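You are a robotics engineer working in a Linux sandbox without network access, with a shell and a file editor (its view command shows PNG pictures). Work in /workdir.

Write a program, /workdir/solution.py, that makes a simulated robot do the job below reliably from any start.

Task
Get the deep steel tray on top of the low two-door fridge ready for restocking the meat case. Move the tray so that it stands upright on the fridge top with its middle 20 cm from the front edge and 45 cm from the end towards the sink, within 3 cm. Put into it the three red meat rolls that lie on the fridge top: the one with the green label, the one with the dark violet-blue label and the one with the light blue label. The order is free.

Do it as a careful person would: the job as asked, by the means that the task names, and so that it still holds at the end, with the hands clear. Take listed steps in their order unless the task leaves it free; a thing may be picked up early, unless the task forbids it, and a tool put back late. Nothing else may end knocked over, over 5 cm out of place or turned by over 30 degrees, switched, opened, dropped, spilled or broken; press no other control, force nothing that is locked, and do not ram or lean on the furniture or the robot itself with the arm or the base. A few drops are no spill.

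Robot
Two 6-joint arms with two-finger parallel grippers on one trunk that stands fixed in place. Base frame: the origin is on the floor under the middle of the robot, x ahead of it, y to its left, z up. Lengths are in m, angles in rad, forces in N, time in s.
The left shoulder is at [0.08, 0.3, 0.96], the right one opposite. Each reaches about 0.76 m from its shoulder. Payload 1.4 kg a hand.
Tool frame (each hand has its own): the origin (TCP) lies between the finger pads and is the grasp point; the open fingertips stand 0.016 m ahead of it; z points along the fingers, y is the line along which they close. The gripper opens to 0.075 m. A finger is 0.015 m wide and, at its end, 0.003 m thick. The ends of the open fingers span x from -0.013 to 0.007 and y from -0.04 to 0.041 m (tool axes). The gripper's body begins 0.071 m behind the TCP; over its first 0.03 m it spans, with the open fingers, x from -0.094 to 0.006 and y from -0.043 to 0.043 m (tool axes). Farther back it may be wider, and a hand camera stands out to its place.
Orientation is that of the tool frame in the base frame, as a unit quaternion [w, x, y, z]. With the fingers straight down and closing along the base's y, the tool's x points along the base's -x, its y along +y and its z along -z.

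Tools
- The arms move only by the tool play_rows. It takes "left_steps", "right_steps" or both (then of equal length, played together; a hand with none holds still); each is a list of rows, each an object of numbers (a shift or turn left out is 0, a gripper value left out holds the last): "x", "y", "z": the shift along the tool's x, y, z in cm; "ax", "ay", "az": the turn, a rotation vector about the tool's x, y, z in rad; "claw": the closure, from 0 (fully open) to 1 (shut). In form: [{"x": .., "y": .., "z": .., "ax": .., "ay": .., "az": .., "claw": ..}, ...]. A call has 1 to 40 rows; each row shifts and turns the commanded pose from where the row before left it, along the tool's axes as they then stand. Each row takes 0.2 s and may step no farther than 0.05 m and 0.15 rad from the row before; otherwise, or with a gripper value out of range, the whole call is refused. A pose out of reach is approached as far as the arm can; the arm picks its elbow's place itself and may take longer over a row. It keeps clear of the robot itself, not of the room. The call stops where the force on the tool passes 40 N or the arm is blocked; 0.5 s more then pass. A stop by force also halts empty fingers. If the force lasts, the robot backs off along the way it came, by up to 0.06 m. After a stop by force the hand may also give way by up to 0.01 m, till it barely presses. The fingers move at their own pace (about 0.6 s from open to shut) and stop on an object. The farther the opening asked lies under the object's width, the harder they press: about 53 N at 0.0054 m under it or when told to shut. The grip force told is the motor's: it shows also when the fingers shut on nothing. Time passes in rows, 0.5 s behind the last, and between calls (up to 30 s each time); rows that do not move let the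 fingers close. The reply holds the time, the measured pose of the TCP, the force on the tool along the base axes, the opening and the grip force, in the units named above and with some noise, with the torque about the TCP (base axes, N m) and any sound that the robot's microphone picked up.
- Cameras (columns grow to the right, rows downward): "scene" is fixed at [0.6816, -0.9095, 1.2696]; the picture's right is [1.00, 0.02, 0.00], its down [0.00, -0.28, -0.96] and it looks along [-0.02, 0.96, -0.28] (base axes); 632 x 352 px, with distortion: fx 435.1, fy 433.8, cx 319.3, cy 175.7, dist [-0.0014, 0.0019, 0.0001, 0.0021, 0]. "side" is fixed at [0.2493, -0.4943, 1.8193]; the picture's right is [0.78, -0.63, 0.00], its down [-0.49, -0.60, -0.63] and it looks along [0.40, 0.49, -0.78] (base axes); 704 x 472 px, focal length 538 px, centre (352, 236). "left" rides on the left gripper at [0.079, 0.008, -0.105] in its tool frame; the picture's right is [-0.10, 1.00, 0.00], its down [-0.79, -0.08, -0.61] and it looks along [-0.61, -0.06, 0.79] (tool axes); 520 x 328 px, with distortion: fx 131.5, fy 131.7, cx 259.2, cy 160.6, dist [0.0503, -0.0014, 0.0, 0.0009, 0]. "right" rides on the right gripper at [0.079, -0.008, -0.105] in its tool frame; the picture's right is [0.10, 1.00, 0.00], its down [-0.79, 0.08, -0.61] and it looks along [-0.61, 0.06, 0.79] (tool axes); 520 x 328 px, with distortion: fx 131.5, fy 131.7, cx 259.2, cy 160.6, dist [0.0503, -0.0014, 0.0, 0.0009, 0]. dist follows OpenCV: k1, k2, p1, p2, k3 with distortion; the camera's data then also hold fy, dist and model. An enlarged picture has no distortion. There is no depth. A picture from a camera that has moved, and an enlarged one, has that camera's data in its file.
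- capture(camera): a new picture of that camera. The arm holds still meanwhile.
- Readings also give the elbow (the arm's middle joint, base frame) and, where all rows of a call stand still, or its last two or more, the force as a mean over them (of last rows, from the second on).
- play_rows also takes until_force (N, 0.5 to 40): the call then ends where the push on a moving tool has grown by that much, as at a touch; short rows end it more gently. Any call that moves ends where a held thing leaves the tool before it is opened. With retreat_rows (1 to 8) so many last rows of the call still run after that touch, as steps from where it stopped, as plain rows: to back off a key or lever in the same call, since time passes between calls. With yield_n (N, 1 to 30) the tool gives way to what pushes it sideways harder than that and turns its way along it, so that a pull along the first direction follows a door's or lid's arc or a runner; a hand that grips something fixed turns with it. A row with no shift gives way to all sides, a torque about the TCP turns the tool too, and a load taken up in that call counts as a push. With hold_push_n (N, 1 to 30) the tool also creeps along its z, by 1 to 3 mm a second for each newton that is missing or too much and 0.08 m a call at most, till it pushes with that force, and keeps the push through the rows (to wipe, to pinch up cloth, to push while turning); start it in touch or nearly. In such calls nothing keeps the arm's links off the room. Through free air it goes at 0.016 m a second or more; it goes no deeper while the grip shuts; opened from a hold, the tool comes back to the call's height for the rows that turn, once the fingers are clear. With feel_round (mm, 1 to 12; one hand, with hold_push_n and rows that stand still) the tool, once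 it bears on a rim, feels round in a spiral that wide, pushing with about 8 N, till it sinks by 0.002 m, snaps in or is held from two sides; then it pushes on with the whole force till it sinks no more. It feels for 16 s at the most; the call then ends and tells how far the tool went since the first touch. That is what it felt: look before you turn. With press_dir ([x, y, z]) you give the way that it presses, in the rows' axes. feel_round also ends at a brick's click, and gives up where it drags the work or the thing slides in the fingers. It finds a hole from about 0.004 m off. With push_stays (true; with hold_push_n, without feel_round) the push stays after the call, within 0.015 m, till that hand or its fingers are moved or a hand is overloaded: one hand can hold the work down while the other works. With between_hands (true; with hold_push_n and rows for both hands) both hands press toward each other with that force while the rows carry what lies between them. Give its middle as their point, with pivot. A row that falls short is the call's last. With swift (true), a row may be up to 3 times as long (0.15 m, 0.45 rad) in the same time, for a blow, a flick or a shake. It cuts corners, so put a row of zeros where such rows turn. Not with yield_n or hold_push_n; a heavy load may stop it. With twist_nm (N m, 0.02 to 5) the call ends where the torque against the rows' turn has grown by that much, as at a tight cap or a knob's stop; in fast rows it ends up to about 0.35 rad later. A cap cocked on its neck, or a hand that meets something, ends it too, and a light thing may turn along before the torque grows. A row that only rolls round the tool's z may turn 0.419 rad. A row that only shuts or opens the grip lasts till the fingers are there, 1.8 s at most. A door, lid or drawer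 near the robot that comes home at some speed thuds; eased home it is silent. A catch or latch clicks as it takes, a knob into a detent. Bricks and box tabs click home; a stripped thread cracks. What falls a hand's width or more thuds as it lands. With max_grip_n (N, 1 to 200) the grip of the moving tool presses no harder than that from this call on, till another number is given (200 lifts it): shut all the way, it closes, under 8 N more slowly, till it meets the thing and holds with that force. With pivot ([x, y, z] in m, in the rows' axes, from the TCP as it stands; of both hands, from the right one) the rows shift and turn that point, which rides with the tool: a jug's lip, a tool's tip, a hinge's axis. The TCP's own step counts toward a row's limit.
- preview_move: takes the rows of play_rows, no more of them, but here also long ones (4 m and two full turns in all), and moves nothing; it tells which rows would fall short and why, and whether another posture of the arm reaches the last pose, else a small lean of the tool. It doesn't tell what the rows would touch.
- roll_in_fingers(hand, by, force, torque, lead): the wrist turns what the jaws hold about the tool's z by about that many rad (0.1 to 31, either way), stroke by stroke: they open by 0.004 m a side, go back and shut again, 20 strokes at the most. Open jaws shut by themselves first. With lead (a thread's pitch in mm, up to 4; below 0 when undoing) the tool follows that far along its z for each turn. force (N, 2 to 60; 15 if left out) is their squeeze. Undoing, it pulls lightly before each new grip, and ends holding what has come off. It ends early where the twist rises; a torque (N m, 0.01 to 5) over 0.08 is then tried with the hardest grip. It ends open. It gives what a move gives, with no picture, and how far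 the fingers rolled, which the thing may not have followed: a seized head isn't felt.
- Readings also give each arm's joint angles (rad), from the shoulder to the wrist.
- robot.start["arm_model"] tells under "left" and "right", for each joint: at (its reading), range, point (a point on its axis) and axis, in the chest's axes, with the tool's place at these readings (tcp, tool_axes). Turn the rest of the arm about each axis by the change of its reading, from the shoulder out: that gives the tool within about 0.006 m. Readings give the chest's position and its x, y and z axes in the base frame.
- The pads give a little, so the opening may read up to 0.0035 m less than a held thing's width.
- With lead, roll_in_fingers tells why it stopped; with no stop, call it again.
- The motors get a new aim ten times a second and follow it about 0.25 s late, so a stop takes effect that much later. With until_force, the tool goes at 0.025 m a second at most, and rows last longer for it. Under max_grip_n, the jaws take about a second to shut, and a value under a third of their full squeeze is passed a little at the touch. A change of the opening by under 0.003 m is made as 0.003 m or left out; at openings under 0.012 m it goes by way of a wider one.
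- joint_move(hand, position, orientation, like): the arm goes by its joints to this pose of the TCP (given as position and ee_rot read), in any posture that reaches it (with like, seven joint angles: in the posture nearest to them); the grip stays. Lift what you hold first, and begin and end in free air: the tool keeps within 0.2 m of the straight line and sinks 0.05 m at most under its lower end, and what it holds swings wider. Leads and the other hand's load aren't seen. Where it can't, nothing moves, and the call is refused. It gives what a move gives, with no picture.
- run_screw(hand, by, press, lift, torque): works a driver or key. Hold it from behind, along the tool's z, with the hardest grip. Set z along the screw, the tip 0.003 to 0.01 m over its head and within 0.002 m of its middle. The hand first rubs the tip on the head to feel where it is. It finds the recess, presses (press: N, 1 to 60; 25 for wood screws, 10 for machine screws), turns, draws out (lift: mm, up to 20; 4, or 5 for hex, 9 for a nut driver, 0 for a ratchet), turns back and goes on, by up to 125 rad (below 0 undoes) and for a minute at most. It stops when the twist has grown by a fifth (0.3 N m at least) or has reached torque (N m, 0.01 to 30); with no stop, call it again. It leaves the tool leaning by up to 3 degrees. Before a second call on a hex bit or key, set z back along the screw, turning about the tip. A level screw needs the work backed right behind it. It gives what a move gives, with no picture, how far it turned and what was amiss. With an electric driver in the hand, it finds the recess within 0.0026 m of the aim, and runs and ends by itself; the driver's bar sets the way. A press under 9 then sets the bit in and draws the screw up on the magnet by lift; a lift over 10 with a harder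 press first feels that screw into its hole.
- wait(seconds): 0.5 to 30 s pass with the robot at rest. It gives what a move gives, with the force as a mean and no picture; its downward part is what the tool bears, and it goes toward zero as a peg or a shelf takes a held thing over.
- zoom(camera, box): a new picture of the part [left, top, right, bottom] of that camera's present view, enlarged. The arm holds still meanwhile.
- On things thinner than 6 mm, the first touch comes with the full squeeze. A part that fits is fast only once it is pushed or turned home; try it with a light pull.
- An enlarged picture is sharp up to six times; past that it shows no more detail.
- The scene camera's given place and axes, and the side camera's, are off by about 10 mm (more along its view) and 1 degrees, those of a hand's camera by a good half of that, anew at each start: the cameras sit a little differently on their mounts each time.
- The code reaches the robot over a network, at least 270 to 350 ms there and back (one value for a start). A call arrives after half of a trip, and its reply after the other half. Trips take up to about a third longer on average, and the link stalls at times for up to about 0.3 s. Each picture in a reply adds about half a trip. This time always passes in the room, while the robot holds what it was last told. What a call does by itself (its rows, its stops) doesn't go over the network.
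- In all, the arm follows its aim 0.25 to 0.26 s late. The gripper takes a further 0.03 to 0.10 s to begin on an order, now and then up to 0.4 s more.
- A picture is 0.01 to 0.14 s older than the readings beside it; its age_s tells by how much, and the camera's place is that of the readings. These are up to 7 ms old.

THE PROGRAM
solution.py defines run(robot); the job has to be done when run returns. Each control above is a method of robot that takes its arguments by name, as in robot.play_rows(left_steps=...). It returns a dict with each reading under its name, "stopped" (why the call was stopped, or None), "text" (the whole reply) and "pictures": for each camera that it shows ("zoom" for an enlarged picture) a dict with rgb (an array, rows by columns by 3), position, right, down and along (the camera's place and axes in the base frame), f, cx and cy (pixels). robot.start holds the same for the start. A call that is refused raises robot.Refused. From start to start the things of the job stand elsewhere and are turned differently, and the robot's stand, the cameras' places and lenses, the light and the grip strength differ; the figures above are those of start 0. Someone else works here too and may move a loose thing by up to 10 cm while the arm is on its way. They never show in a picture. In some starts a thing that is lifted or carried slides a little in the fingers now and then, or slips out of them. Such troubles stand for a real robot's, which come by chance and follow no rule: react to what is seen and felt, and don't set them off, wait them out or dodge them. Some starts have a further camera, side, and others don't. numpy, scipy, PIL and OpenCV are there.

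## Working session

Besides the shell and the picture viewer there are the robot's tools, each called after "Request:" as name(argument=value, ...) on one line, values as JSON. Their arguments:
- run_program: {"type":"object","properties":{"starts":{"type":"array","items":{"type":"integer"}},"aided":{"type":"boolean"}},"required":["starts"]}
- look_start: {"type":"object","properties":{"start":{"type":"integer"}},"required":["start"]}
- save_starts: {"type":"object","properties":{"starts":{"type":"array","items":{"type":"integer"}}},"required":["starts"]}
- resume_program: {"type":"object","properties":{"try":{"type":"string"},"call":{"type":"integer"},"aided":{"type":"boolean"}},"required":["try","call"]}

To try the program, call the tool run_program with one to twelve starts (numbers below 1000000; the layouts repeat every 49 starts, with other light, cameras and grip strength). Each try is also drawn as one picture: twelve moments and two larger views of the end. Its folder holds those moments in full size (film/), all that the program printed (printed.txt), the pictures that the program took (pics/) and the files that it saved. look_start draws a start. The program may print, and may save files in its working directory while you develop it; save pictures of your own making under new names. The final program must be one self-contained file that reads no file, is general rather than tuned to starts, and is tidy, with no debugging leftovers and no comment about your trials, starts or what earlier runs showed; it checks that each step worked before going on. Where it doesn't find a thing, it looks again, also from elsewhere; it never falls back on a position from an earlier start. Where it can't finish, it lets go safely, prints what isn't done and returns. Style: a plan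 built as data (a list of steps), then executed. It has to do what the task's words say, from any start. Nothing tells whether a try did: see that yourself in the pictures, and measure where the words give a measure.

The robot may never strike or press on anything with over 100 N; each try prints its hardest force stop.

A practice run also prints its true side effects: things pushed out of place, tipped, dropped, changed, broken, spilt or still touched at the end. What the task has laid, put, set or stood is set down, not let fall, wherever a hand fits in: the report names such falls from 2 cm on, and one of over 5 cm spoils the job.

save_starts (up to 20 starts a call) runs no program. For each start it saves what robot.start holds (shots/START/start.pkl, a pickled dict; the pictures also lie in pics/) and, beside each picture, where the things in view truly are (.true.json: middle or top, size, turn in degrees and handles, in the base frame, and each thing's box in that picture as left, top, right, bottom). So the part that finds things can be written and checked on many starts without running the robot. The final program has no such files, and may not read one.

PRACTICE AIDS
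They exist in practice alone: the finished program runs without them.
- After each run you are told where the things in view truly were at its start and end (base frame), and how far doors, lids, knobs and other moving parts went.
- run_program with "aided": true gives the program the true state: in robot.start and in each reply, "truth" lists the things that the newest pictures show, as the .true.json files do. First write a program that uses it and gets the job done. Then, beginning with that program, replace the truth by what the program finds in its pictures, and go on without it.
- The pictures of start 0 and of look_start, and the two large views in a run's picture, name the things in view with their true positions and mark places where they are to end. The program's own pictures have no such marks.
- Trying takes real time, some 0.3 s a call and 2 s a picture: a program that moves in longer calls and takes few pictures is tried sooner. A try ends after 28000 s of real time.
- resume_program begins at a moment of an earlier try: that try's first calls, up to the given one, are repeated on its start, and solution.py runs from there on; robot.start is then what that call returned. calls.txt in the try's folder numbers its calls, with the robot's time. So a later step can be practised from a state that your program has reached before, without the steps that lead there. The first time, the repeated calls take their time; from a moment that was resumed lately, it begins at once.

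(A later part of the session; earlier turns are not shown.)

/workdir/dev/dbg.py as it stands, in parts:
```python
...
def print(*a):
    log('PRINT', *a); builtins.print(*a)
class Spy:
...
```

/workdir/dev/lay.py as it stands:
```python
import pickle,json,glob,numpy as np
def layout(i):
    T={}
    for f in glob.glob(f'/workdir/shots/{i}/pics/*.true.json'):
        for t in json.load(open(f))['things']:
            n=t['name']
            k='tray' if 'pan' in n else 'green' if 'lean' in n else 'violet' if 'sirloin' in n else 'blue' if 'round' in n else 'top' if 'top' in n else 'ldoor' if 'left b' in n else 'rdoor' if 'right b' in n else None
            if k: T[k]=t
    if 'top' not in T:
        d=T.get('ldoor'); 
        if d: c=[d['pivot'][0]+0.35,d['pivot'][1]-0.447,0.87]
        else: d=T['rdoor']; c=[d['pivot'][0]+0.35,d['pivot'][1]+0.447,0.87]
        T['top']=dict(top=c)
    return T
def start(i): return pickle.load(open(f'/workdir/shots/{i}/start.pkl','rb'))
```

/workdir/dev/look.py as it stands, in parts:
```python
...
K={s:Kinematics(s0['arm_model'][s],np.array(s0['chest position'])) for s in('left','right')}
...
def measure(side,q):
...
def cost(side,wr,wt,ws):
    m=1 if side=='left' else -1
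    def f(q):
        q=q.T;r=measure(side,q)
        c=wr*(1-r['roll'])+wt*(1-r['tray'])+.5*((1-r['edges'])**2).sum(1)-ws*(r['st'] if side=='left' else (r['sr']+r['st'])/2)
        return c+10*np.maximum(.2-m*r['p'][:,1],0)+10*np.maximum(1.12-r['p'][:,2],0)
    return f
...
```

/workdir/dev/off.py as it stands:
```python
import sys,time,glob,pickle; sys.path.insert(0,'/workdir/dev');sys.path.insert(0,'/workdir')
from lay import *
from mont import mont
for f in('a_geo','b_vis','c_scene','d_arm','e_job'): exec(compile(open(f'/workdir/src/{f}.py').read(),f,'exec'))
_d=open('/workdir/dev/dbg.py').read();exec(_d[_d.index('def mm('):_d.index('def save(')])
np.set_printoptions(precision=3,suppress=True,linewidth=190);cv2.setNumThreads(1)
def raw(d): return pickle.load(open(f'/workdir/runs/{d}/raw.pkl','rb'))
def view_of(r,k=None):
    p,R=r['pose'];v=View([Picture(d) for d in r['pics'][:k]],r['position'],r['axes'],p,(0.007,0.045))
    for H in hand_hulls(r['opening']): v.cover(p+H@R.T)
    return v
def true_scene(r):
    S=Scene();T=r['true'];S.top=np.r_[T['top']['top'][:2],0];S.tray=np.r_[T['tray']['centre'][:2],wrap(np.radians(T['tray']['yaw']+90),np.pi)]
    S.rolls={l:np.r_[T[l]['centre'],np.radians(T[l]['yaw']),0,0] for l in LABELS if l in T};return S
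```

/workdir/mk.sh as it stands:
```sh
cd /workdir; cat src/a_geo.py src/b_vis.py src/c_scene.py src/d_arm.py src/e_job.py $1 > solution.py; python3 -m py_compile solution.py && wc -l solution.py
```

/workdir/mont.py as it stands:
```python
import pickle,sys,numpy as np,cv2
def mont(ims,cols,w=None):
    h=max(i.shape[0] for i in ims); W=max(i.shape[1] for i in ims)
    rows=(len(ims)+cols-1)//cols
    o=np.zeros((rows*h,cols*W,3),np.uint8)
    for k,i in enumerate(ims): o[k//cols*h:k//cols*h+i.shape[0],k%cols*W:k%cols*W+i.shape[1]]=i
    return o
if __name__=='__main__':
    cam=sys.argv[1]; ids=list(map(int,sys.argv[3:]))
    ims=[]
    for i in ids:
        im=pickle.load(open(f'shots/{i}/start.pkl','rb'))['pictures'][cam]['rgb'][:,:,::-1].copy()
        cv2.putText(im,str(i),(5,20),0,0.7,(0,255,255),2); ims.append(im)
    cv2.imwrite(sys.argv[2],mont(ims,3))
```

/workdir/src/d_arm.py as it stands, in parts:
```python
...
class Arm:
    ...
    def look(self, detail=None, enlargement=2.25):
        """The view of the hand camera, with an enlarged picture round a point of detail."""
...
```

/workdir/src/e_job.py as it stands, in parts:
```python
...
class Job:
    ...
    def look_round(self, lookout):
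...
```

```bash
cd /workdir && export OMP_NUM_THREADS=1 OPENBLAS_NUM_THREADS=1 && cat > /tmp/a.py <<'E'
__name__='x'
exec(open('/workdir/dev/look.py').read())
for side,w in(('left',(2,4,3)),('right',(4,3,3))):
    k=K[side];m_=1 if side=='left' else -1
    for rb in((1.55,1.96),(.7,1.55),(-.7,.7),(-1.96,-.7)):
      for yb in((-1.3,-.5),(-.5,.3),(.3,1.3)):
        b=list(zip(k.low+.1,k.high-.1));b[0]=tuple(sorted(m_*np.array(yb)));b[2]=(.3,2.6);b[5]=tuple(sorted(m_*np.array(rb)))
        r=differential_evolution(cost(side,*w),b,popsize=20,maxiter=90,vectorized=True,updating='deferred',polish=False,rng=0,strategy='randtobest1bin')
        m=measure(side,r.x[None]);print(side,round(r.fun,2),r.x.round(2),{a:np.round(v[0],2).tolist() for a,v in m.items() if a not in('j','z')},m['j'][0,2].round(2),flush=True)
E
python3 /tmp/a.py
```

```text
left -1.79 [-1.13 -0.51  1.53  1.66  0.92  1.96] {'roll': 0.99, 'tray': 0.96, 'edges': [0.78, 0.97, 1.0, 0.98], 'sr': 0.62, 'st': 0.66, 'p': [0.28, 0.2, 1.2], 'cam': [0.23, 0.2, 1.33]} [0.12 0.17 1.26]
left -1.39 [ 0.3  -0.39  0.41  1.67 -0.25  1.55] {'roll': 0.88, 'tray': 0.97, 'edges': [0.69, 0.99, 0.81, 0.54], 'sr': 0.57, 'st': 0.65, 'p': [0.22, 0.35, 1.43], 'cam': [0.11, 0.43, 1.44]} [0.06 0.3  1.45]
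left -1.62 [ 1.02 -0.27  0.6   1.66 -0.84  1.55] {'roll': 0.99, 'tray': 0.99, 'edges': [0.75, 1.0, 1.0, 0.67], 'sr': 0.49, 'st': 0.59, 'p': [0.26, 0.44, 1.37], 'cam': [0.14, 0.51, 1.38]} [0.11 0.38 1.42]
left -1.57 [-0.58 -0.51  0.65  1.67  0.8   1.16] {'roll': 0.96, 'tray': 0.99, 'edges': [0.74, 1.0, 0.97, 0.69], 'sr': 0.52, 'st': 0.59, 'p': [0.21, 0.38, 1.38], 'cam': [0.08, 0.43, 1.39]} [0.06 0.3  1.42]
left -1.66 [ 0.25 -0.23  0.55  1.67 -0.01  1.19] {'roll': 0.98, 'tray': 0.99, 'edges': [0.73, 0.99, 0.97, 0.68], 'sr': 0.52, 'st': 0.61, 'p': [0.29, 0.4, 1.34], 'cam': [0.17, 0.45, 1.37]} [0.16 0.33 1.43]
left -1.66 [ 0.74 -0.25  0.55  1.67 -0.49  1.39] {'roll': 0.99, 'tray': 0.99, 'edges': [0.76, 1.0, 0.99, 0.73], 'sr': 0.5, 'st': 0.59, 'p': [0.27, 0.44, 1.36], 'cam': [0.15, 0.49, 1.37]} [0.13 0.36 1.43]
left -1.46 [-0.52 -0.53  1.    1.67  0.79  0.7 ] {'roll': 0.98, 'tray': 0.99, 'edges': [0.75, 1.0, 0.96, 0.74], 'sr': 0.47, 'st': 0.53, 'p': [0.24, 0.36, 1.29], 'cam': [0.11, 0.39, 1.31]} [0.11 0.27 1.37]
left -1.48 [-0.36 -0.39  0.91  1.68  0.6   0.7 ] {'roll': 0.99, 'tray': 0.98, 'edges': [0.69, 0.99, 0.97, 0.7], 'sr': 0.49, 'st': 0.56, 'p': [0.27, 0.34, 1.28], 'cam': [0.15, 0.38, 1.31]} [0.16 0.26 1.38]
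left -1.15 [ 1.29  0.33  0.55 -0.   -1.43  0.67] {'roll': 0.95, 'tray': 0.95, 'edges': [0.62, 0.99, 0.96, 0.5], 'sr': 0.45, 'st': 0.55, 'p': [0.33, 0.66, 1.42], 'cam': [0.24, 0.75, 1.4]} [0.16 0.64 1.42]
left -1.42 [-0.83 -0.57  0.54  1.67  0.13 -1.64] {'roll': 0.89, 'tray': 0.99, 'edges': [0.7, 0.94, 0.81, 0.74], 'sr': 0.58, 'st': 0.59, 'p': [0.12, 0.2, 1.42], 'cam': [-0.01, 0.21, 1.42]} [0.02 0.34 1.43]
left -1.4 [-0.43 -0.64  0.53  1.66 -0.24 -1.66] {'roll': 0.9, 'tray': 1.0, 'edges': [0.69, 0.95, 0.84, 0.75], 'sr': 0.57, 'st': 0.57, 'p': [0.08, 0.2, 1.43], 'cam': [-0.05, 0.2, 1.43]} [-0.02  0.34  1.42]
left -1.61 [ 1.04 -0.47  1.73  1.67 -1.06 -1.96] {'roll': 1.0, 'tray': 0.97, 'edges': [0.77, 0.99, 0.99, 0.96], 'sr': 0.48, 'st': 0.59, 'p': [0.29, 0.37, 1.16], 'cam': [0.25, 0.4, 1.28]} [0.14 0.43 1.2 ]
right -1.64 [ 1.25 -0.66  1.58  1.66 -0.85 -1.95] {'roll': 0.96, 'tray': 1.0, 'edges': [0.85, 0.95, 0.97, 1.0], 'sr': 0.7, 'st': 0.52, 'p': [0.25, -0.2, 1.2], 'cam': [0.21, -0.22, 1.32]} [ 0.09 -0.21  1.26]
right -1.27 [ 0.44 -0.62  0.49  1.67 -0.23 -1.56] {'roll': 0.95, 'tray': 0.95, 'edges': [0.79, 1.0, 0.84, 0.85], 'sr': 0.64, 'st': 0.48, 'p': [0.15, -0.35, 1.43], 'cam': [0.06, -0.45, 1.43]} [-0.02 -0.34  1.43]
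right -1.46 [-0.92 -0.25  0.63  1.67  0.93 -1.55] {'roll': 0.98, 'tray': 0.99, 'edges': [0.9, 1.0, 0.93, 1.0], 'sr': 0.63, 'st': 0.43, 'p': [0.29, -0.42, 1.35], 'cam': [0.18, -0.5, 1.36]} [ 0.13 -0.39  1.42]
right -1.49 [ 0.53 -0.46  0.73  1.66 -0.6  -0.95] {'roll': 0.97, 'tray': 1.0, 'edges': [0.9, 1.0, 0.9, 1.0], 'sr': 0.63, 'st': 0.45, 'p': [0.24, -0.34, 1.35], 'cam': [0.13, -0.4, 1.36]} [ 0.09 -0.28  1.41]
right -1.54 [-0.22 -0.33  0.62  1.66  0.06 -1.11] {'roll': 0.98, 'tray': 1.0, 'edges': [0.88, 1.0, 0.93, 1.0], 'sr': 0.64, 'st': 0.44, 'p': [0.27, -0.38, 1.34], 'cam': [0.15, -0.43, 1.35]} [ 0.13 -0.32  1.42]
right -1.54 [-0.49 -0.28  0.59  1.67  0.31 -1.21] {'roll': 0.99, 'tray': 1.0, 'edges': [0.89, 1.0, 0.94, 1.0], 'sr': 0.63, 'st': 0.43, 'p': [0.28, -0.4, 1.34], 'cam': [0.16, -0.46, 1.35]} [ 0.14 -0.34  1.42]
right -1.43 [ 0.51 -0.33  0.8   1.65 -0.64 -0.7 ] {'roll': 0.96, 'tray': 1.0, 'edges': [0.81, 1.0, 0.88, 0.99], 'sr': 0.64, 'st': 0.44, 'p': [0.29, -0.31, 1.31], 'cam': [0.17, -0.36, 1.32]} [ 0.16 -0.25  1.4 ]
right -1.43 [ 0.27 -0.39  0.87  1.67 -0.45 -0.69] {'roll': 0.99, 'tray': 0.99, 'edges': [0.85, 1.0, 0.93, 0.98], 'sr': 0.61, 'st': 0.41, 'p': [0.27, -0.34, 1.28], 'cam': [0.15, -0.38, 1.3]} [ 0.15 -0.27  1.39]
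right -1.03 [-1.22  0.33  0.42  0.25  1.43 -0.7 ] {'roll': 0.9, 'tray': 0.99, 'edges': [0.81, 1.0, 0.77, 1.0], 'sr': 0.6, 'st': 0.41, 'p': [0.35, -0.62, 1.43], 'cam': [0.26, -0.72, 1.41]} [ 0.18 -0.62  1.43]
right -1.5 [ 0.74 -0.6   0.5   1.66  0.08  1.69] {'roll': 0.98, 'tray': 0.98, 'edges': [0.77, 0.98, 0.92, 0.83], 'sr': 0.62, 'st': 0.51, 'p': [0.08, -0.2, 1.44], 'cam': [-0.05, -0.23, 1.44]} [-0.   -0.35  1.43]
right -1.48 [ 0.48 -0.61  0.4   1.68  0.33  1.73] {'roll': 0.98, 'tray': 0.98, 'edges': [0.75, 0.98, 0.93, 0.86], 'sr': 0.61, 'st': 0.5, 'p': [0.05, -0.2, 1.45], 'cam': [-0.08, -0.22, 1.44]} [-0.04 -0.35  1.43]
right -1.41 [-0.66 -0.22  0.32  1.63  1.35  1.76] {'roll': 0.94, 'tray': 0.92, 'edges': [0.58, 0.95, 0.83, 0.71], 'sr': 0.73, 'st': 0.61, 'p': [0.21, -0.2, 1.47], 'cam': [0.08, -0.21, 1.49]} [ 0.11 -0.34  1.46]
```

```bash
cd /workdir && cat > dev/collect.py <<'E'
exec_dbg = None
E
cat dev/dbg.py > /tmp/c.py; cat >> /tmp/c.py <<'E'

def run(robot):
    robot = Spy(robot); job = Job(robot)
    for lookout in np.array([(-1.13, -0.51, 1.53, 1.66, 0.92, 1.94), (0.45, -0.27, 0.55, 1.66, -0.19, 1.25), (1.04, -0.47, 1.73, 1.66, -1.06, -1.94)]):
        job.look_round(lookout)
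        for c in ('scene', 'side'): robot.capture(camera=c)
    pickle.dump(RAW, open('raw.pkl', 'wb'))
E
cp /tmp/c.py dev/collect.py; sh mk.sh dev/collect.py
```

```text
1242 solution.py
```

Request:
run_program(starts=[24,26,5], aided=true)

```text
start 24: the program ran to its end; ended at 73 s after 34 calls; force stops 0; side effects: none; picture: runs/014_start24/film.png
truly, at the start (base frame, m): steel pan middle [0.527, 0.27, 0.92], turned -90.0 degrees; bench fridge top top [0.698, 0.13, 0.87], turned -90.0 degrees; one-pound lean beef roll middle [0.599, -0.224, 0.901], turned -101.0 degrees; one-pound ground sirloin roll middle [0.425, -0.113, 0.901], turned 135.0 degrees; one-pound ground round roll middle [0.819, -0.228, 0.901], turned 114.0 degrees; left bench fridge door middle [0.37, 0.353, 0.546], turned to 0.0 degrees (shut 0.0, open 105.0); right bench fridge door middle [0.37, -0.093, 0.546], turned to 0.0 degrees (shut 0.0, open 105.0)
truly, at the end (base frame, m): steel pan middle [0.527, 0.27, 0.92], turned -90.0 degrees; bench fridge top top [0.698, 0.13, 0.87], turned -90.0 degrees; one-pound lean beef roll middle [0.599, -0.224, 0.901], turned -101.0 degrees; one-pound ground sirloin roll middle [0.425, -0.113, 0.901], turned 135.0 degrees; one-pound ground round roll middle [0.819, -0.228, 0.901], turned 114.0 degrees
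truly, parts that move: left bench fridge door turns from 0 (shut) to 105 (open) degrees: 0 at the start, 0 to 0 on the way, 0 at the end; right bench fridge door turns from 0 (shut) to 105 (open) degrees: 0 at the start, 0 to 0 on the way, 0 at the end

start 26: the program ran to its end; ended at 75 s after 34 calls; force stops 0; side effects: none; picture: runs/014_start26/film.png
truly, at the start (base frame, m): steel pan middle [0.671, 0.212, 0.92], turned -90.0 degrees; bench fridge top top [0.748, 0.18, 0.87], turned -90.0 degrees; one-pound lean beef roll middle [0.508, -0.136, 0.901], turned 95.0 degrees; one-pound ground sirloin roll middle [0.435, 0.057, 0.901], turned 76.0 degrees; one-pound ground round roll middle [0.813, -0.105, 0.901], turned -107.0 degrees; left bench fridge door middle [0.42, 0.403, 0.546], turned to 0.0 degrees (shut 0.0, open 105.0); right bench fridge door middle [0.42, -0.043, 0.546], turned to 0.0 degrees (shut 0.0, open 105.0)
truly, at the end (base frame, m): steel pan middle [0.671, 0.212, 0.92], turned -90.0 degrees; bench fridge top top [0.748, 0.18, 0.87], turned -90.0 degrees; one-pound lean beef roll middle [0.508, -0.136, 0.901], turned 95.0 degrees; one-pound ground sirloin roll middle [0.435, 0.057, 0.901], turned 76.0 degrees; one-pound ground round roll middle [0.813, -0.105, 0.901], turned -107.0 degrees
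truly, parts that move: left bench fridge door turns from 0 (shut) to 105 (open) degrees: 0 at the start, 0 to 0 on the way, 0 at the end; right bench fridge door turns from 0 (shut) to 105 (open) degrees: 0 at the start, 0 to 0 on the way, 0 at the end

start 5: the program ran to its end; ended at 75 s after 34 calls; force stops 0; side effects: none; picture: runs/014_start5/film.png
truly, at the start (base frame, m): steel pan middle [0.594, 0.349, 0.92], turned -90.0 degrees; bench fridge top top [0.698, 0.13, 0.87], turned -90.0 degrees; one-pound lean beef roll middle [0.604, -0.205, 0.901], turned -105.0 degrees; one-pound ground sirloin roll middle [0.431, -0.196, 0.901], turned -167.0 degrees; one-pound ground round roll middle [0.836, -0.222, 0.901], turned 9.0 degrees; left bench fridge door middle [0.37, 0.353, 0.546], turned to 0.0 degrees (shut 0.0, open 105.0); right bench fridge door middle [0.37, -0.093, 0.546], turned to 0.0 degrees (shut 0.0, open 105.0)
truly, at the end (base frame, m): steel pan middle [0.594, 0.349, 0.92], turned -90.0 degrees; bench fridge top top [0.698, 0.13, 0.87], turned -90.0 degrees; one-pound lean beef roll middle [0.604, -0.205, 0.901], turned -105.0 degrees; one-pound ground sirloin roll middle [0.431, -0.196, 0.901], turned -167.0 degrees; one-pound ground round roll middle [0.836, -0.222, 0.901], turned 9.0 degrees
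truly, parts that move: left bench fridge door turns from 0 (shut) to 105 (open) degrees: 0 at the start, 0 to 0 on the way, 0 at the end; right bench fridge door turns from 0 (shut) to 105 (open) degrees: 0 at the start, 0 to 0 on the way, 0 at the end
```

```bash
cd /workdir && cat > /tmp/a.py <<'E'
exec(open('/workdir/dev/off.py').read())
ims=[]
for k in range(3):
  for d in ['014_start24','014_start26']:
    R=raw(d)
    for r in R[2*k:2*k+2]:
        ims.append(r['pics'][0]['rgb'][:,:,::-1].copy())
cv2.imwrite('/tmp/m.png',mont(ims,4))
E
python3 /tmp/a.py; ls runs/014_start24/pics/*.png
```

```text
runs/014_start24/pics/000_left.png
runs/014_start24/pics/000_right.png
runs/014_start24/pics/000_scene.png
runs/014_start24/pics/000_side.png
runs/014_start24/pics/004_left.png
runs/014_start24/pics/008_left.png
runs/014_start24/pics/009_zoom.png
runs/014_start24/pics/013_right.png
runs/014_start24/pics/017_right.png
runs/014_start24/pics/018_zoom.png
runs/014_start24/pics/019_scene.png
runs/014_start24/pics/020_side.png
runs/014_start24/pics/023_left.png
runs/014_start24/pics/024_zoom.png
runs/014_start24/pics/027_right.png
runs/014_start24/pics/028_zoom.png
runs/014_start24/pics/029_scene.png
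runs/014_start24/pics/030_side.png
runs/014_start24/pics/034_left.png
runs/014_start24/pics/035_zoom.png
runs/014_start24/pics/039_right.png
runs/014_start24/pics/040_zoom.png
runs/014_start24/pics/041_scene.png
runs/014_start24/pics/042_side.png
```

View /tmp/m.png

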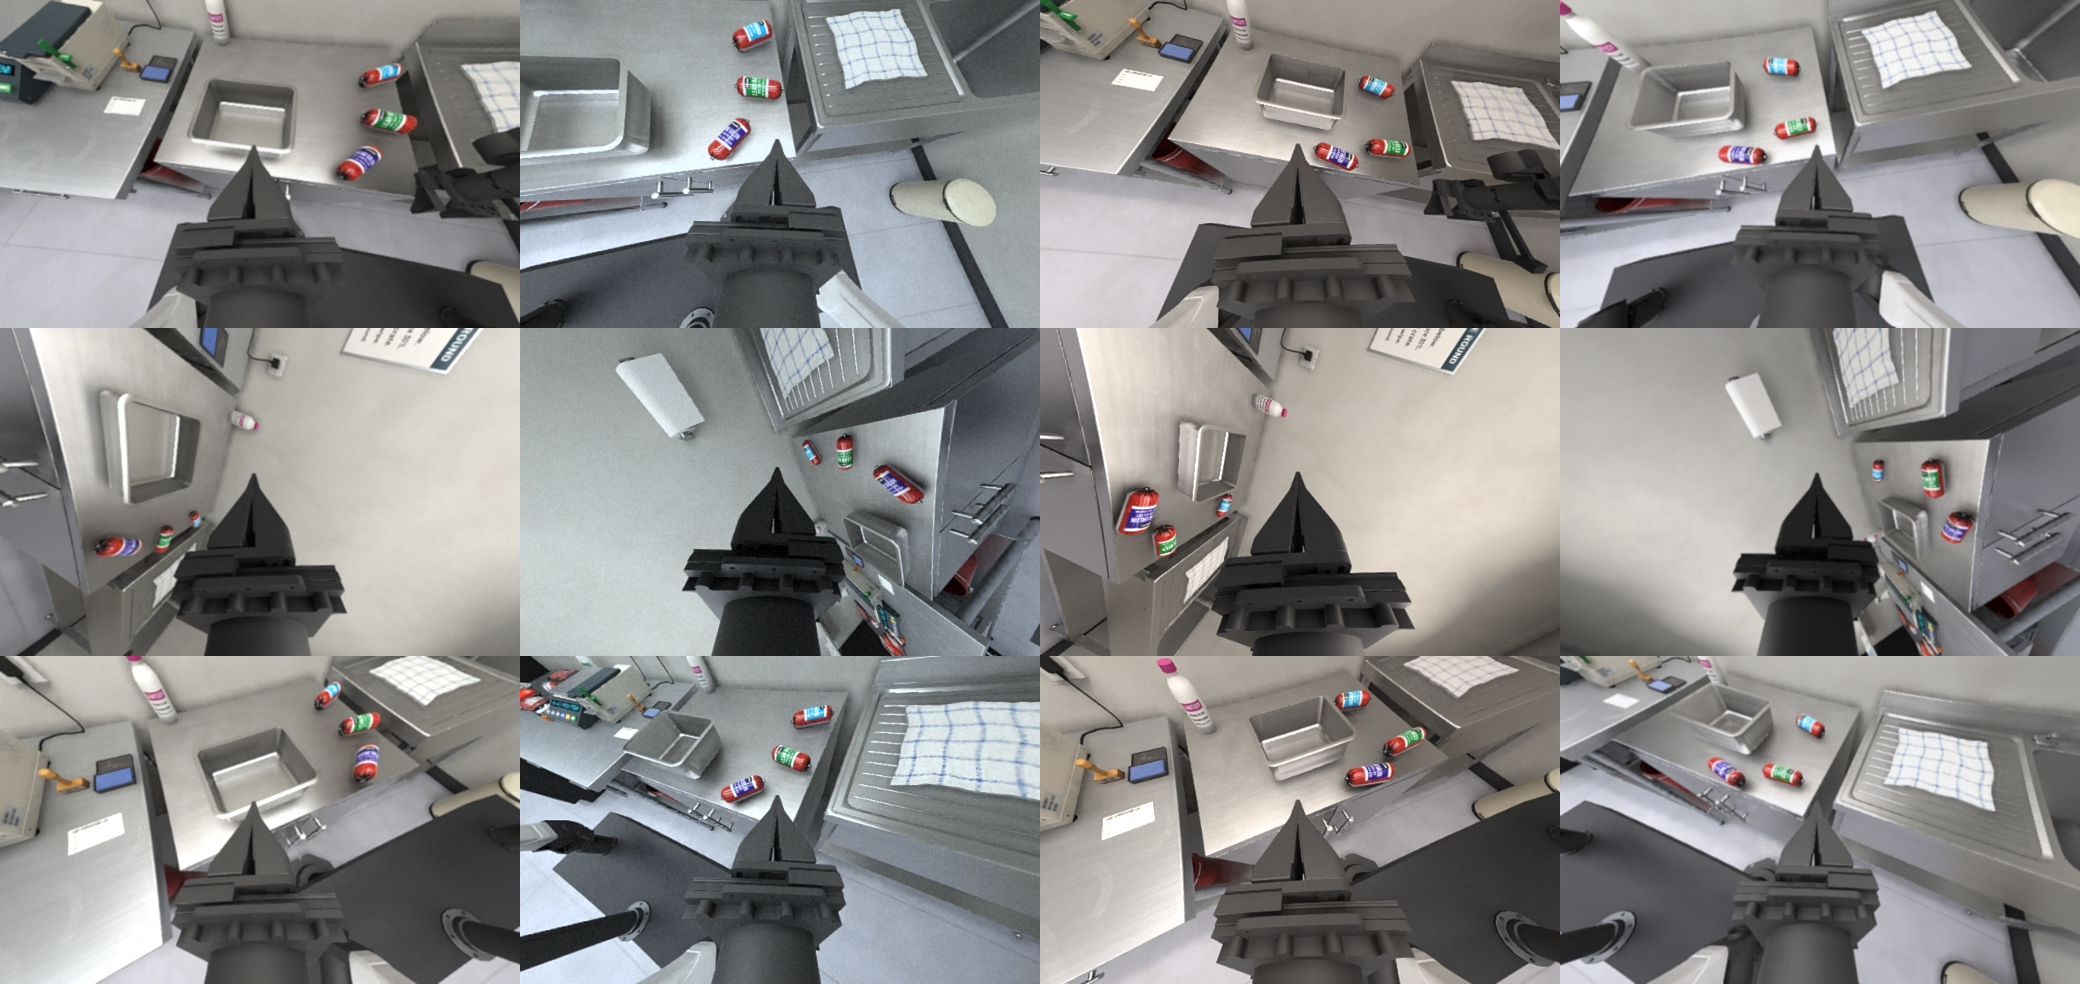

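```bash
cd /workdir && cut -c1-230 runs/013_start26/log.txt | head -90; ls runs/013_start26/*.jpg | wc -l
```

```text
   12   grip left 0.0 27.4
   25   grip right 0.0 28.2
   25 SURVEY d01 #1   tray[669 210]0e[-2 -2]0 g[ 510 -140]94,s14e[ 2 -4 -1]-1 v[437  53]76,s14e[ 2 -4  0]0 l[ 820 -106]-107,s24e[ 7 -1  1]0 top e[-1 -1]0.0
   25 MOVE TRAY [537 300]
   25 TAKE left violet-blue IntoTray
   43   roll d02 #2  v[436  64]77,s11e[1 7 0]1 arm [ 1  2 -5] [ 0 -2  1]
   49   roll d03 #3  v[437  70]80,s-18e[ 2 13  0]4 arm [ 0  8 -6] [-1 -3  2]
   58   down left [0.415, -0.001, 0.003, -2.887, 0.167, 0.013, 0.043, 0.001, 0.999, -0.655] miss [ 0 -1 -2] 0 cmd [-2  0 -6]
   61   grip left 0.0629 28.6
   72   load #4 e[-1  1  1] 0 foot [-49  50] 0.0629
   72   tray d04 #5  tray[672 211]-1e[ 1 -1]-1 0.61
   81   down left [0.015, 0.044, 0.0, 0.93, -0.631] miss [-2 -7 18] 3 cmd [19  7 22]
   85   open left [692 247 926] [ 1 -3  9] 0.0747
  163 SURVEY d05 #11 ['the roll with the violet-blue label']  tray[670 212]0e[ 0 -1]0 g[ 509 -139]94,s14e[ 1 -3  0]-1 l[ 818 -106]-107,s23e[ 5 -1 -1]0 
  163 MOVE TRAY [537 300]
  190   tray d06 #12  tray[671 211]0e[ 1 -2]0 0.67
  196   down left [-3.031, -0.722, 0.189, 0.001, -0.281, 1.0] miss [0 0 1] 1 cmd [ 0  3 -6]
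  199   grip left 0.0163 58.1
  199   tray d07 #13  tray[670 211]0e[ 0 -2]0 0.61
  206   slide [-133   89    0] [-133   91    0] [-1 -4 -1]
  209   open left [415 386 965] [-2 -1 -5] 0.0747
  290 SURVEY d08 #19 ['the roll with the violet-blue label']  tray[537 301]-1e[1 0]0 g[ 511 -139]95,s12e[ 3 -3  0]0 l[ 818 -106]-108,s17e[ 5 -1 -1]-1 
  290 PRINT While putting the roll with the violet-blue label into the tray: the roll with the violet-blue label isn't to be seen
  381 SURVEY d09 #25 ['the roll with the violet-blue label']  tray[537 301]-1e[1 0]0 g[ 510 -138]95,s13e[ 2 -2 -1]0 l[ 818 -106]-107,s20e[ 5 -1  0]0 
  381 PRINT While putting the roll with the violet-blue label into the tray: the roll with the violet-blue label isn't to be seen
  473 SURVEY d10 #31 ['the roll with the violet-blue label']  tray[537 301]-1e[1 0]0 g[ 510 -139]94,s12e[ 2 -3 -2]-1 l[ 818 -106]-108,s16e[ 5 -1  0]-1 
  473 PRINT While putting the roll with the violet-blue label into the tray: the roll with the violet-blue label isn't to be seen
  568 SURVEY d11 #37 ['the roll with the violet-blue label']  tray[537 301]-1e[1 0]0 g[ 511 -139]94,s12e[ 3 -3 -1]-1 l[ 818 -106]-106,s18e[ 5 -1 -1]1 
  568 PRINT While putting the roll with the violet-blue label into the tray: the roll with the violet-blue label isn't to be seen
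  661 SURVEY d12 #43 ['the roll with the violet-blue label']  tray[537 301]-1e[1 0]0 g[ 510 -139]95,s14e[ 2 -3 -1]0 l[ 820 -106]-107,s21e[ 7 -1  0]0 
  661 PRINT While putting the roll with the violet-blue label into the tray: the roll with the violet-blue label isn't to be seen
  752 SURVEY d13 #49 ['the roll with the violet-blue label']  tray[537 301]-1e[1 0]0 g[ 510 -139]94,s14e[ 2 -3 -1]-1 l[ 819 -105]-107,s19e[ 6  0 -1]0 
  752 PRINT While putting the roll with the violet-blue label into the tray: the roll with the violet-blue label isn't to be seen
  844 SURVEY d14 #55 ['the roll with the violet-blue label']  tray[537 301]-1e[1 0]0 g[ 511 -138]94,s13e[ 3 -2 -1]-1 l[ 818 -105]-107,s22e[ 5  0 -1]0 
  844 PRINT While putting the roll with the violet-blue label into the tray: the roll with the violet-blue label isn't to be seen
  934 SURVEY d15 #61 ['the roll with the violet-blue label']  tray[537 301]-1e[1 0]0 g[ 511 -138]94,s12e[ 3 -2  0]-1 l[ 818 -105]-107,s22e[5 0 0]0 
  934 PRINT While putting the roll with the violet-blue label into the tray: the roll with the violet-blue label isn't to be seen
  957 SURVEY d16 #63   tray[537 301]-1e[1 0]0 g[ 512 -139]95,s12e[ 4 -3  0]0 v[688 277]83,s-92e[75  1 -8]-3 l[ 822 -107]-108,s33e[ 9 -2  1]-1 
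  957 STROKE violet-blue
  957 PRINT While putting the roll with the violet-blue label into the tray: the right hand finds no way down
  971 SURVEY d17 #65   tray[537 301]-1e[1 0]0 g[ 511 -138]96,s13e[ 3 -2 -1]1 v[688 277]83,s-90e[75  1 -9]-3 l[ 820 -107]-106,s20e[ 7 -2  0]1 
  971 STROKE violet-blue
  971 PRINT While putting the roll with the violet-blue label into the tray: the right hand finds no way down
 1051 SURVEY d18 #71 ['the roll with the violet-blue label']  tray[537 301]-1e[1 0]0 g[ 510 -139]94,s14e[ 2 -3 -1]-1 l[ 819 -105]-106,s16e[6 0 0]1 
 1051 PRINT While putting the roll with the violet-blue label into the tray: the roll with the violet-blue label isn't to be seen
 1141 SURVEY d19 #77 ['the roll with the violet-blue label']  tray[537 301]-1e[1 0]0 g[ 511 -138]94,s12e[ 3 -2  0]-1 l[ 819 -106]-107,s19e[ 6 -1 -1]0 
 1141 PRINT While putting the roll with the violet-blue label into the tray: the roll with the violet-blue label isn't to be seen
 1233 SURVEY d20 #83 ['the roll with the violet-blue label']  tray[537 301]-1e[1 0]0 g[ 510 -139]95,s14e[ 2 -3 -1]0 l[ 819 -106]-107,s25e[ 6 -1 -1]0 
 1233 TAKE left green IntoTray
 1254   roll d21 #84  g[ 516 -134]97,s8e[8 2 0]2 arm [ 6 -3 -2] [-1 -2  1]
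 1263   down left [0.375, 0.02, 0.008, -0.604, 0.575, -0.004, -0.097, 0.0, -0.02, -0.21] miss [1 1 3] 1 cmd [  2   2 -13]
 1265   grip left 0.0625 29.1
 1275   load #85 e[0 2 0] -1 foot [-49  50] 0.0625
 1275   tray d22 #86  tray[536 301]0e[0 0]1 0.52
 1283   down left [-0.004, -0.098, 0.0, -0.007, -0.211] miss [-12   6  12] 1 cmd [25 -7  4]
 1289   open left [500 210 924] [-2  2 -1] 0.0751
 1371 SURVEY d23 #92 ['the roll with the violet-blue label']  tray[537 300]-1e[ 1 -1]0 g[508 213]-173,s65e[ 2 -1 -1]-2 l[ 818 -106]-107,s16e[ 5 -1 -1]0 
 1371 STROKE light blue
 1399   roll d24 #93  l[ 810 -101]-105,s3e[-3  4  0]2 arm [ 0  2 -9] [-1  1  2]
 1406   down right [0.038, 0.411, -1.721, -0.063, 1.333] miss [2 0 3] 1 cmd [ -1  -1 -21]
 1495 SURVEY d25 #99 ['the roll with the violet-blue label']  tray[538 300]-1e[ 2 -1]0 g[509 213]-172,s66e[ 3 -1 -2]-1 l[789 -99]-105,s54e[ 3  0 -1]2 
 1495 STROKE light blue
 1520   roll d26 #100  l[785 -98]-108,s58e[-1  1  0]-1 arm [-2  2 -7] [-2  1  1]
 1528   down right [0.0, 0.468, -1.695, -0.083, 1.289] miss [1 1 6] 1 cmd [  1  -2 -24]
 1617 SURVEY d27 #106 ['the roll with the violet-blue label']  tray[538 300]-1e[ 2 -1]0 g[509 213]-173,s65e[ 3 -1 -2]-2 l[761 -98]-107,s117e[ 4 -1  1]0 
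 1617 TAKE right light blue BesideTray
 1640   roll d28 #107  l[756 -96]-108,s119e[-1  1  0]-1 arm [-4 -4  2] [-2  0  0]
 1649   down right [0.967, 0.004, 0.008, 0.24, -0.707, -0.0, -0.0, 0.755, 0.044] miss [2 1 6] 1 cmd [ -2  -1 -21]
 1651   grip right 0.0618 29.4
 1659   load #108 e[2 7 1] -3 foot [-44  44] 0.0614
 1664   down right [0.0, 0.0, 0.755, 0.044] miss [-1 -2  1] 1 cmd [17 13 22]
 1668   open right [503   1 909] [ 0 -2  0] 0.0751
 1751 SURVEY d29 #114 ['the roll with the violet-blue label']  tray[538 300]-1e[ 2 -1]0 g[509 212]-173,s68e[ 3 -2 -3]-2 l[510  -8]-134,s61e[3 1 0]1 
 1751 TAKE left light blue IntoTray
 1774   roll d30 #115  l[508  -9]-135,s62e[1 0 0]0 arm [ 0 -6 -2] [ 0 -1  0]
 1782   down left [0.244, 0.0, 0.005, -0.236, -0.33, -0.007, 0.091, 0.0, -0.233, 0.417] miss [ 0  0 -2] 0 cmd [  3   2 -12]
 1785   grip left 0.0625 29.8
 1794   load #116 e[1 3 0] -1 foot [-35  36] 0.0625
 1794   tray d31 #117  tray[538 299]-1e[ 2 -2]0 0.54
 1803   down left [-0.007, 0.093, 0.0, -0.224, 0.417] miss [-3 -1 13] 1 cmd [8 8 3]
 1808   open left [531 390 908] [ 0 -2  0] 0.0751
 1889 SURVEY d32 #123 ['the roll with the violet-blue label']  tray[538 300]-1e[ 2 -1]0 g[508 213]-172,s65e[ 2 -2 -1]-1 l[531 386]168,s8e[2 0 1]-1 
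 1889 MOVE TRAY [597 179]
 1910   tray d33 #124  tray[538 301]-1e[2 0]0 0.61
 1917   down left [2.009, 0.897, 0.925, 0.322, -0.029, 1.0] miss [-1  0  1] 0 cmd [  0  -1 -11]
 1920   grip left 0.017 57.9
 1920   tray d34 #125  tray[538 299]0e[ 2 -2]1 0.61
 1926   slide [  59 -120    0] [  57 -120    0] [1 2 2]
 1930   open left [517 333 965] [-1  2  0] 0.0747
 2009 SURVEY d35 #131 ['the roll with the violet-blue label']  tray[600 182]1e[ 2 -1]0 g[574  93]-170,s68e[ 4 -3 -1]0 l[591 268]170,s7e[3 0 2]-1 
65
```

```bash
cd /workdir && cut -c1-230 runs/013_start5/log.txt | head -70; cut -c1-230 runs/013_start33/log.txt | tail -30
```

```text
   12   grip left 0.0 28.4
   25   grip right 0.0 33.3
   25 SURVEY d01 #1   tray[590 345]0e[-4 -4]0 g[ 610 -211]-105,s16e[ 6 -6 -1]0 v[ 435 -203]-167,s13e[ 4 -7  0]0 l[ 840 -228]9,s13e[ 4 -6 -2]0 top e[-1 -4]0.3
   25 MOVE TRAY [486 299]
   42   tray d02 #2  tray[594 344]0e[ 0 -5]0 0.63
   49   down left [3.829, 0.446, 1.123, -0.023, -0.186, 1.0] miss [0 2 2] 1 cmd [ 0 -1 -5]
   52   grip left 0.0163 58.1
   52   tray d03 #3  tray[589 344]1e[-6 -5]2 0.58
   58   slide [-103  -45    0] [-105  -47    0] [ 1 -3  0]
   61   open left [367 247 966] [2 2 0] 0.0751
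   71 SURVEY d04 #5   tray[491 298]-1e[ 0 -4]1 g[ 608 -210]-104,s11e[ 4 -5 -1]1 v[ 433 -203]-167,s12e[ 2 -7  2]0 l[ 836 -228]9,s7e[ 0 -6  1]0 
   71 TAKE left violet-blue IntoTray
   84   roll d05 #6  v[ 434 -200]-166,s3e[ 3 -4  0]1 arm [ 7 -1 -3] [ 0 -2 -1]
   93   down left [0.123, 0.001, 0.007, -2.219, 0.581, -0.01, 0.095, 0.0, -0.217, 0.577] miss [ 2 -3  7] 1 cmd [ -1  -1 -10]
   96   grip left 0.0622 30.9
  108   load #7 e[-2  2  1] 2 foot [-38  39] 0.0622
  108   tray d06 #8  tray[492 293]-1e[ 1 -9]1 0.58
  116   down left [-0.01, 0.095, 0.0, -0.189, 0.577] miss [-1 -2 10] 1 cmd [ 4  7 11]
  120   open left [484 384 911] [ 1 -1  1] 0.0748
  129 SURVEY d07 #10   tray[491 297]-1e[ 0 -5]1 g[ 610 -209]-104,s18e[ 6 -4 -1]1 v[489 379]-13,s1e[ 2 -5 -6]0 l[ 838 -227]10,s10e[ 2 -5 -1]1 
  129 TAKE right green BesideTray
  143   roll d08 #11  g[ 608 -224]-103,s-4e[  4 -19   0]2 arm [ 7 -8 -3] [ 0 -5  2]
  151   down right [0.67, -0.0, 0.0, 2.309, -0.249, 0.0, -0.0, 0.785, -0.001] miss [0 1 0] 1 cmd [-1  1 -7]
  154   grip right 0.0615 28.6
  161   load #12 e[ -5 -15   5] -1 foot [-37  36] 0.0615
  167   down right [0.0, 0.0, 0.785, -0.001] miss [-1 -3  6] 1 cmd [15 14 19]
  171   open right [454   3 905] [ 0 -1 -1] 0.0751
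  180 SURVEY d09 #14   tray[491 298]-1e[ 0 -4]1 g[462  14]-133,s0e[ 4 -6 -3]1 v[489 380]-14,s2e[ 2 -4 -5]-1 l[ 836 -226]10,s9e[ 0 -4  0]1 
  180 TAKE left green IntoTray
  194   roll d10 #15  g[457  13]-132,s4e[-1 -7  0]2 arm [ 2 -2 -8] [ 1  2 -3]
  203   down left [0.25, 0.0, 0.0, 0.762, -0.173, -0.0, -0.096, 0.0, 0.017, -0.239] miss [ 0  0 -4] 0 cmd [ 1  1 -4]
  206   grip left 0.0615 29.4
  214   load #16 e[-5  0  7] 3 foot [-34  35] 0.0615
  214   tray d11 #17  tray[491 294]-2e[ 0 -8]0 0.56
  222   down left [-0.0, -0.096, 0.0, 0.017, -0.239] miss [-3  0  8] 1 cmd [ 9 -4 11]
  226   open left [489 197 910] [ 2  4 -1] 0.0751
  236 SURVEY d12 #19   tray[491 296]-1e[ 0 -5]0 g[499 206]179,s23e[ 5 -6 -2]2 v[489 379]-12,s1e[ 3 -4 -6]1 l[ 838 -227]10,s9e[ 2 -5 -1]1 
  236 TAKE right light blue NoneType
  252   roll d13 #20  l[ 838 -227]10,s9e[ 2 -5 -1]1 arm [0 0 0] [0 0 0]
  252 PRINT While putting the roll with the light blue label into the tray: the roll with the light blue label isn't where it was
  255   open right [ 739 -226  954] [ 1  0 -1] 0.0751
  263 SURVEY d14 #22   tray[491 296]-1e[ 0 -5]0 g[500 206]180,s27e[ 6 -6 -3]3 v[488 379]-13,s1e[ 2 -4 -4]0 l[ 839 -227]11,s11e[ 3 -5 -2]2 
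  263 TAKE right light blue NoneType
  279   roll d15 #23  l[ 846 -228]11,s4e[10 -6  0]2 arm [ -1 -10   8] [-1 -2  0]
  279 PRINT While putting the roll with the light blue label into the tray: the right hand finds no way down
  283   open right [ 742 -227  962] [ 0 -1  0] 0.0751
  291 SURVEY d16 #25   tray[491 296]-1e[ 0 -5]0 g[499 205]178,s33e[ 5 -7 -3]1 v[488 379]-13,s2e[ 2 -4 -4]0 l[ 839 -227]9,s13e[ 3 -5 -2]0 
  291 TAKE right light blue NoneType
  308   roll d17 #26  l[ 842 -227]10,s-10e[ 6 -5  0]1 arm [-4 -9 12] [-1 -1  0]
  308 PRINT While putting the roll with the light blue label into the tray: the right hand finds no way down
  312   open right [ 742 -221  963] [ 0 -2 -2] 0.0751
  320 SURVEY d18 #28   tray[491 296]-1e[ 0 -5]0 g[498 206]178,s31e[ 4 -6 -2]1 v[488 379]-12,s1e[ 2 -4 -4]1 l[ 840 -227]9,s10e[ 4 -5 -1]0 
  320 TAKE right light blue NoneType
  336   roll d19 #29  l[ 840 -227]9,s10e[ 4 -5 -1]0 arm [0 0 0] [0 0 0]
  336 PRINT While putting the roll with the light blue label into the tray: the roll with the light blue label isn't where it was
  340   open right [ 742 -223  956] [ 0 -1 -2] 0.0748
  349 SURVEY d20 #31   tray[491 296]-1e[ 0 -5]0 g[501 204]179,s32e[ 7 -8 -5]2 v[488 378]-13,s5e[ 2 -5 -3]0 l[ 838 -227]9,s9e[ 2 -5 -1]0 
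  349 TAKE right light blue NoneType
  365   roll d21 #32  l[ 838 -227]9,s9e[ 2 -5 -1]0 arm [0 0 0] [0 0 0]
  365 PRINT While putting the roll with the light blue label into the tray: the roll with the light blue label isn't where it was
  368   open right [ 741 -226  960] [ 0 -2 -3] 0.0748
  377 SURVEY d22 #34   tray[491 296]-1e[ 0 -5]0 g[500 205]178,s30e[ 6 -7 -5]1 v[488 378]-13,s3e[ 2 -5 -4]0 l[ 837 -227]11,s8e[ 1 -5  0]2 
  377 TAKE right light blue NoneType
  394   roll d23 #35  l[ 837 -227]11,s8e[ 1 -5  0]2 arm [0 0 0] [0 0 0]
  394 PRINT While putting the roll with the light blue label into the tray: the roll with the light blue label isn't where it was
  397   open right [ 739 -229  953] [ 1 -1 -2] 0.0751
  406 SURVEY d24 #37   tray[491 296]-1e[ 0 -5]0 g[500 204]179,s36e[ 6 -8 -3]2 v[488 378]-12,s3e[ 2 -5 -4]1 l[ 838 -227]11,s11e[ 2 -5 -2]2 
  406 TAKE right light blue NoneType
  422   roll d25 #38  l[ 838 -227]11,s11e[ 2 -5 -2]2 arm [0 0 0] [0 0 0]
  422 PRINT While putting the roll with the light blue label into the tray: the roll with the light blue label isn't where it was
  275 Traceback (most recent call last):
  File "solution.py", line 1232, in run
    try: plain_run(Spy(robot))
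         ~~~~~~~~~^^^^^^^^^^^^
  File "solution.py", line 1125, in run
    job.survey()
    ~~~~~~~~~~^^
  File "solution.py", line 1178, in <lambda>
    old = getattr(cls, name); setattr(cls, name, lambda *a, **k: f(old, *a, **k))
                                                                 ~^^^^^^^^^^^^^^
  File "solution.py", line 1189, in _
    VIEWS.clear(); old(s); S = s.scene
                   ~~~^^^
  File "solution.py", line 978, in survey
    views += self.look_round(lookout)
             ~~~~~~~~~~~~~~~^^^^^^^^^
  File "solution.py", line 966, in look_round
    arm.travel(lookout * [arm.mirror, 1, 1, 1, arm.mirror, arm.mirror], FULL_OPENING if arm.mount is None else 0)
    ~~~~~~~~~~^^^^^^^^^^^^^^^^^^^^^^^^^^^^^^^^^^^^^^^^^^^^^^^^^^^^^^^^^^^^^^^^^^^^^^^^^^^^^^^^^^^^^^^^^^^^^^^^^^^
  File "solution.py", line 721, in travel
    self.glide(list(zip(p[keep], R[keep])), 0.03 if self.load else 0.045, opening)
    ~~~~~~~~~~^^^^^^^^^^^^^^^^^^^^^^^^^^^^^^^^^^^^^^^^^^^^^^^^^^^^^^^^^^^^^^^^^^^^
  File "solution.py", line 682, in glide
    self.play([{key: float(value) for key, value in row.items()} for row in rows])
    ~~~~~~~~~^^^^^^^^^^^^^^^^^^^^^^^^^^^^^^^^^^^^^^^^^^^^^^^^^^^^^^^^^^^^^^^^^^^^^
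  File "solution.py", line 667, in play
    raise Trouble(f"the {self.side} arm was stopped: {self.reading['stopped'] or 'out of reach'}")
<run_path>.Trouble: the left arm was stopped: out of reach

  275 cpu 57
```

```bash
cd /workdir && cat > /tmp/a.py <<'E'
exec(open('/workdir/dev/off.py').read())
R=raw('013_start26');Q=raw('013_start5')
ims=[R[k]['pics'][j]['rgb'][:,:,::-1].copy() for k,j in((107,0),(102,1),(6,1),(8,1),(126,1),(128,1))]+[Q[k]['pics'][0]['rgb'][:,:,::-1].copy() for k in(20,23)]
cv2.imwrite('/tmp/m.png',mont([cv2.resize(i,(780,492),interpolation=cv2.INTER_CUBIC) for i in ims],2))
E
python3 /tmp/a.py
```

```text
(no output)
```

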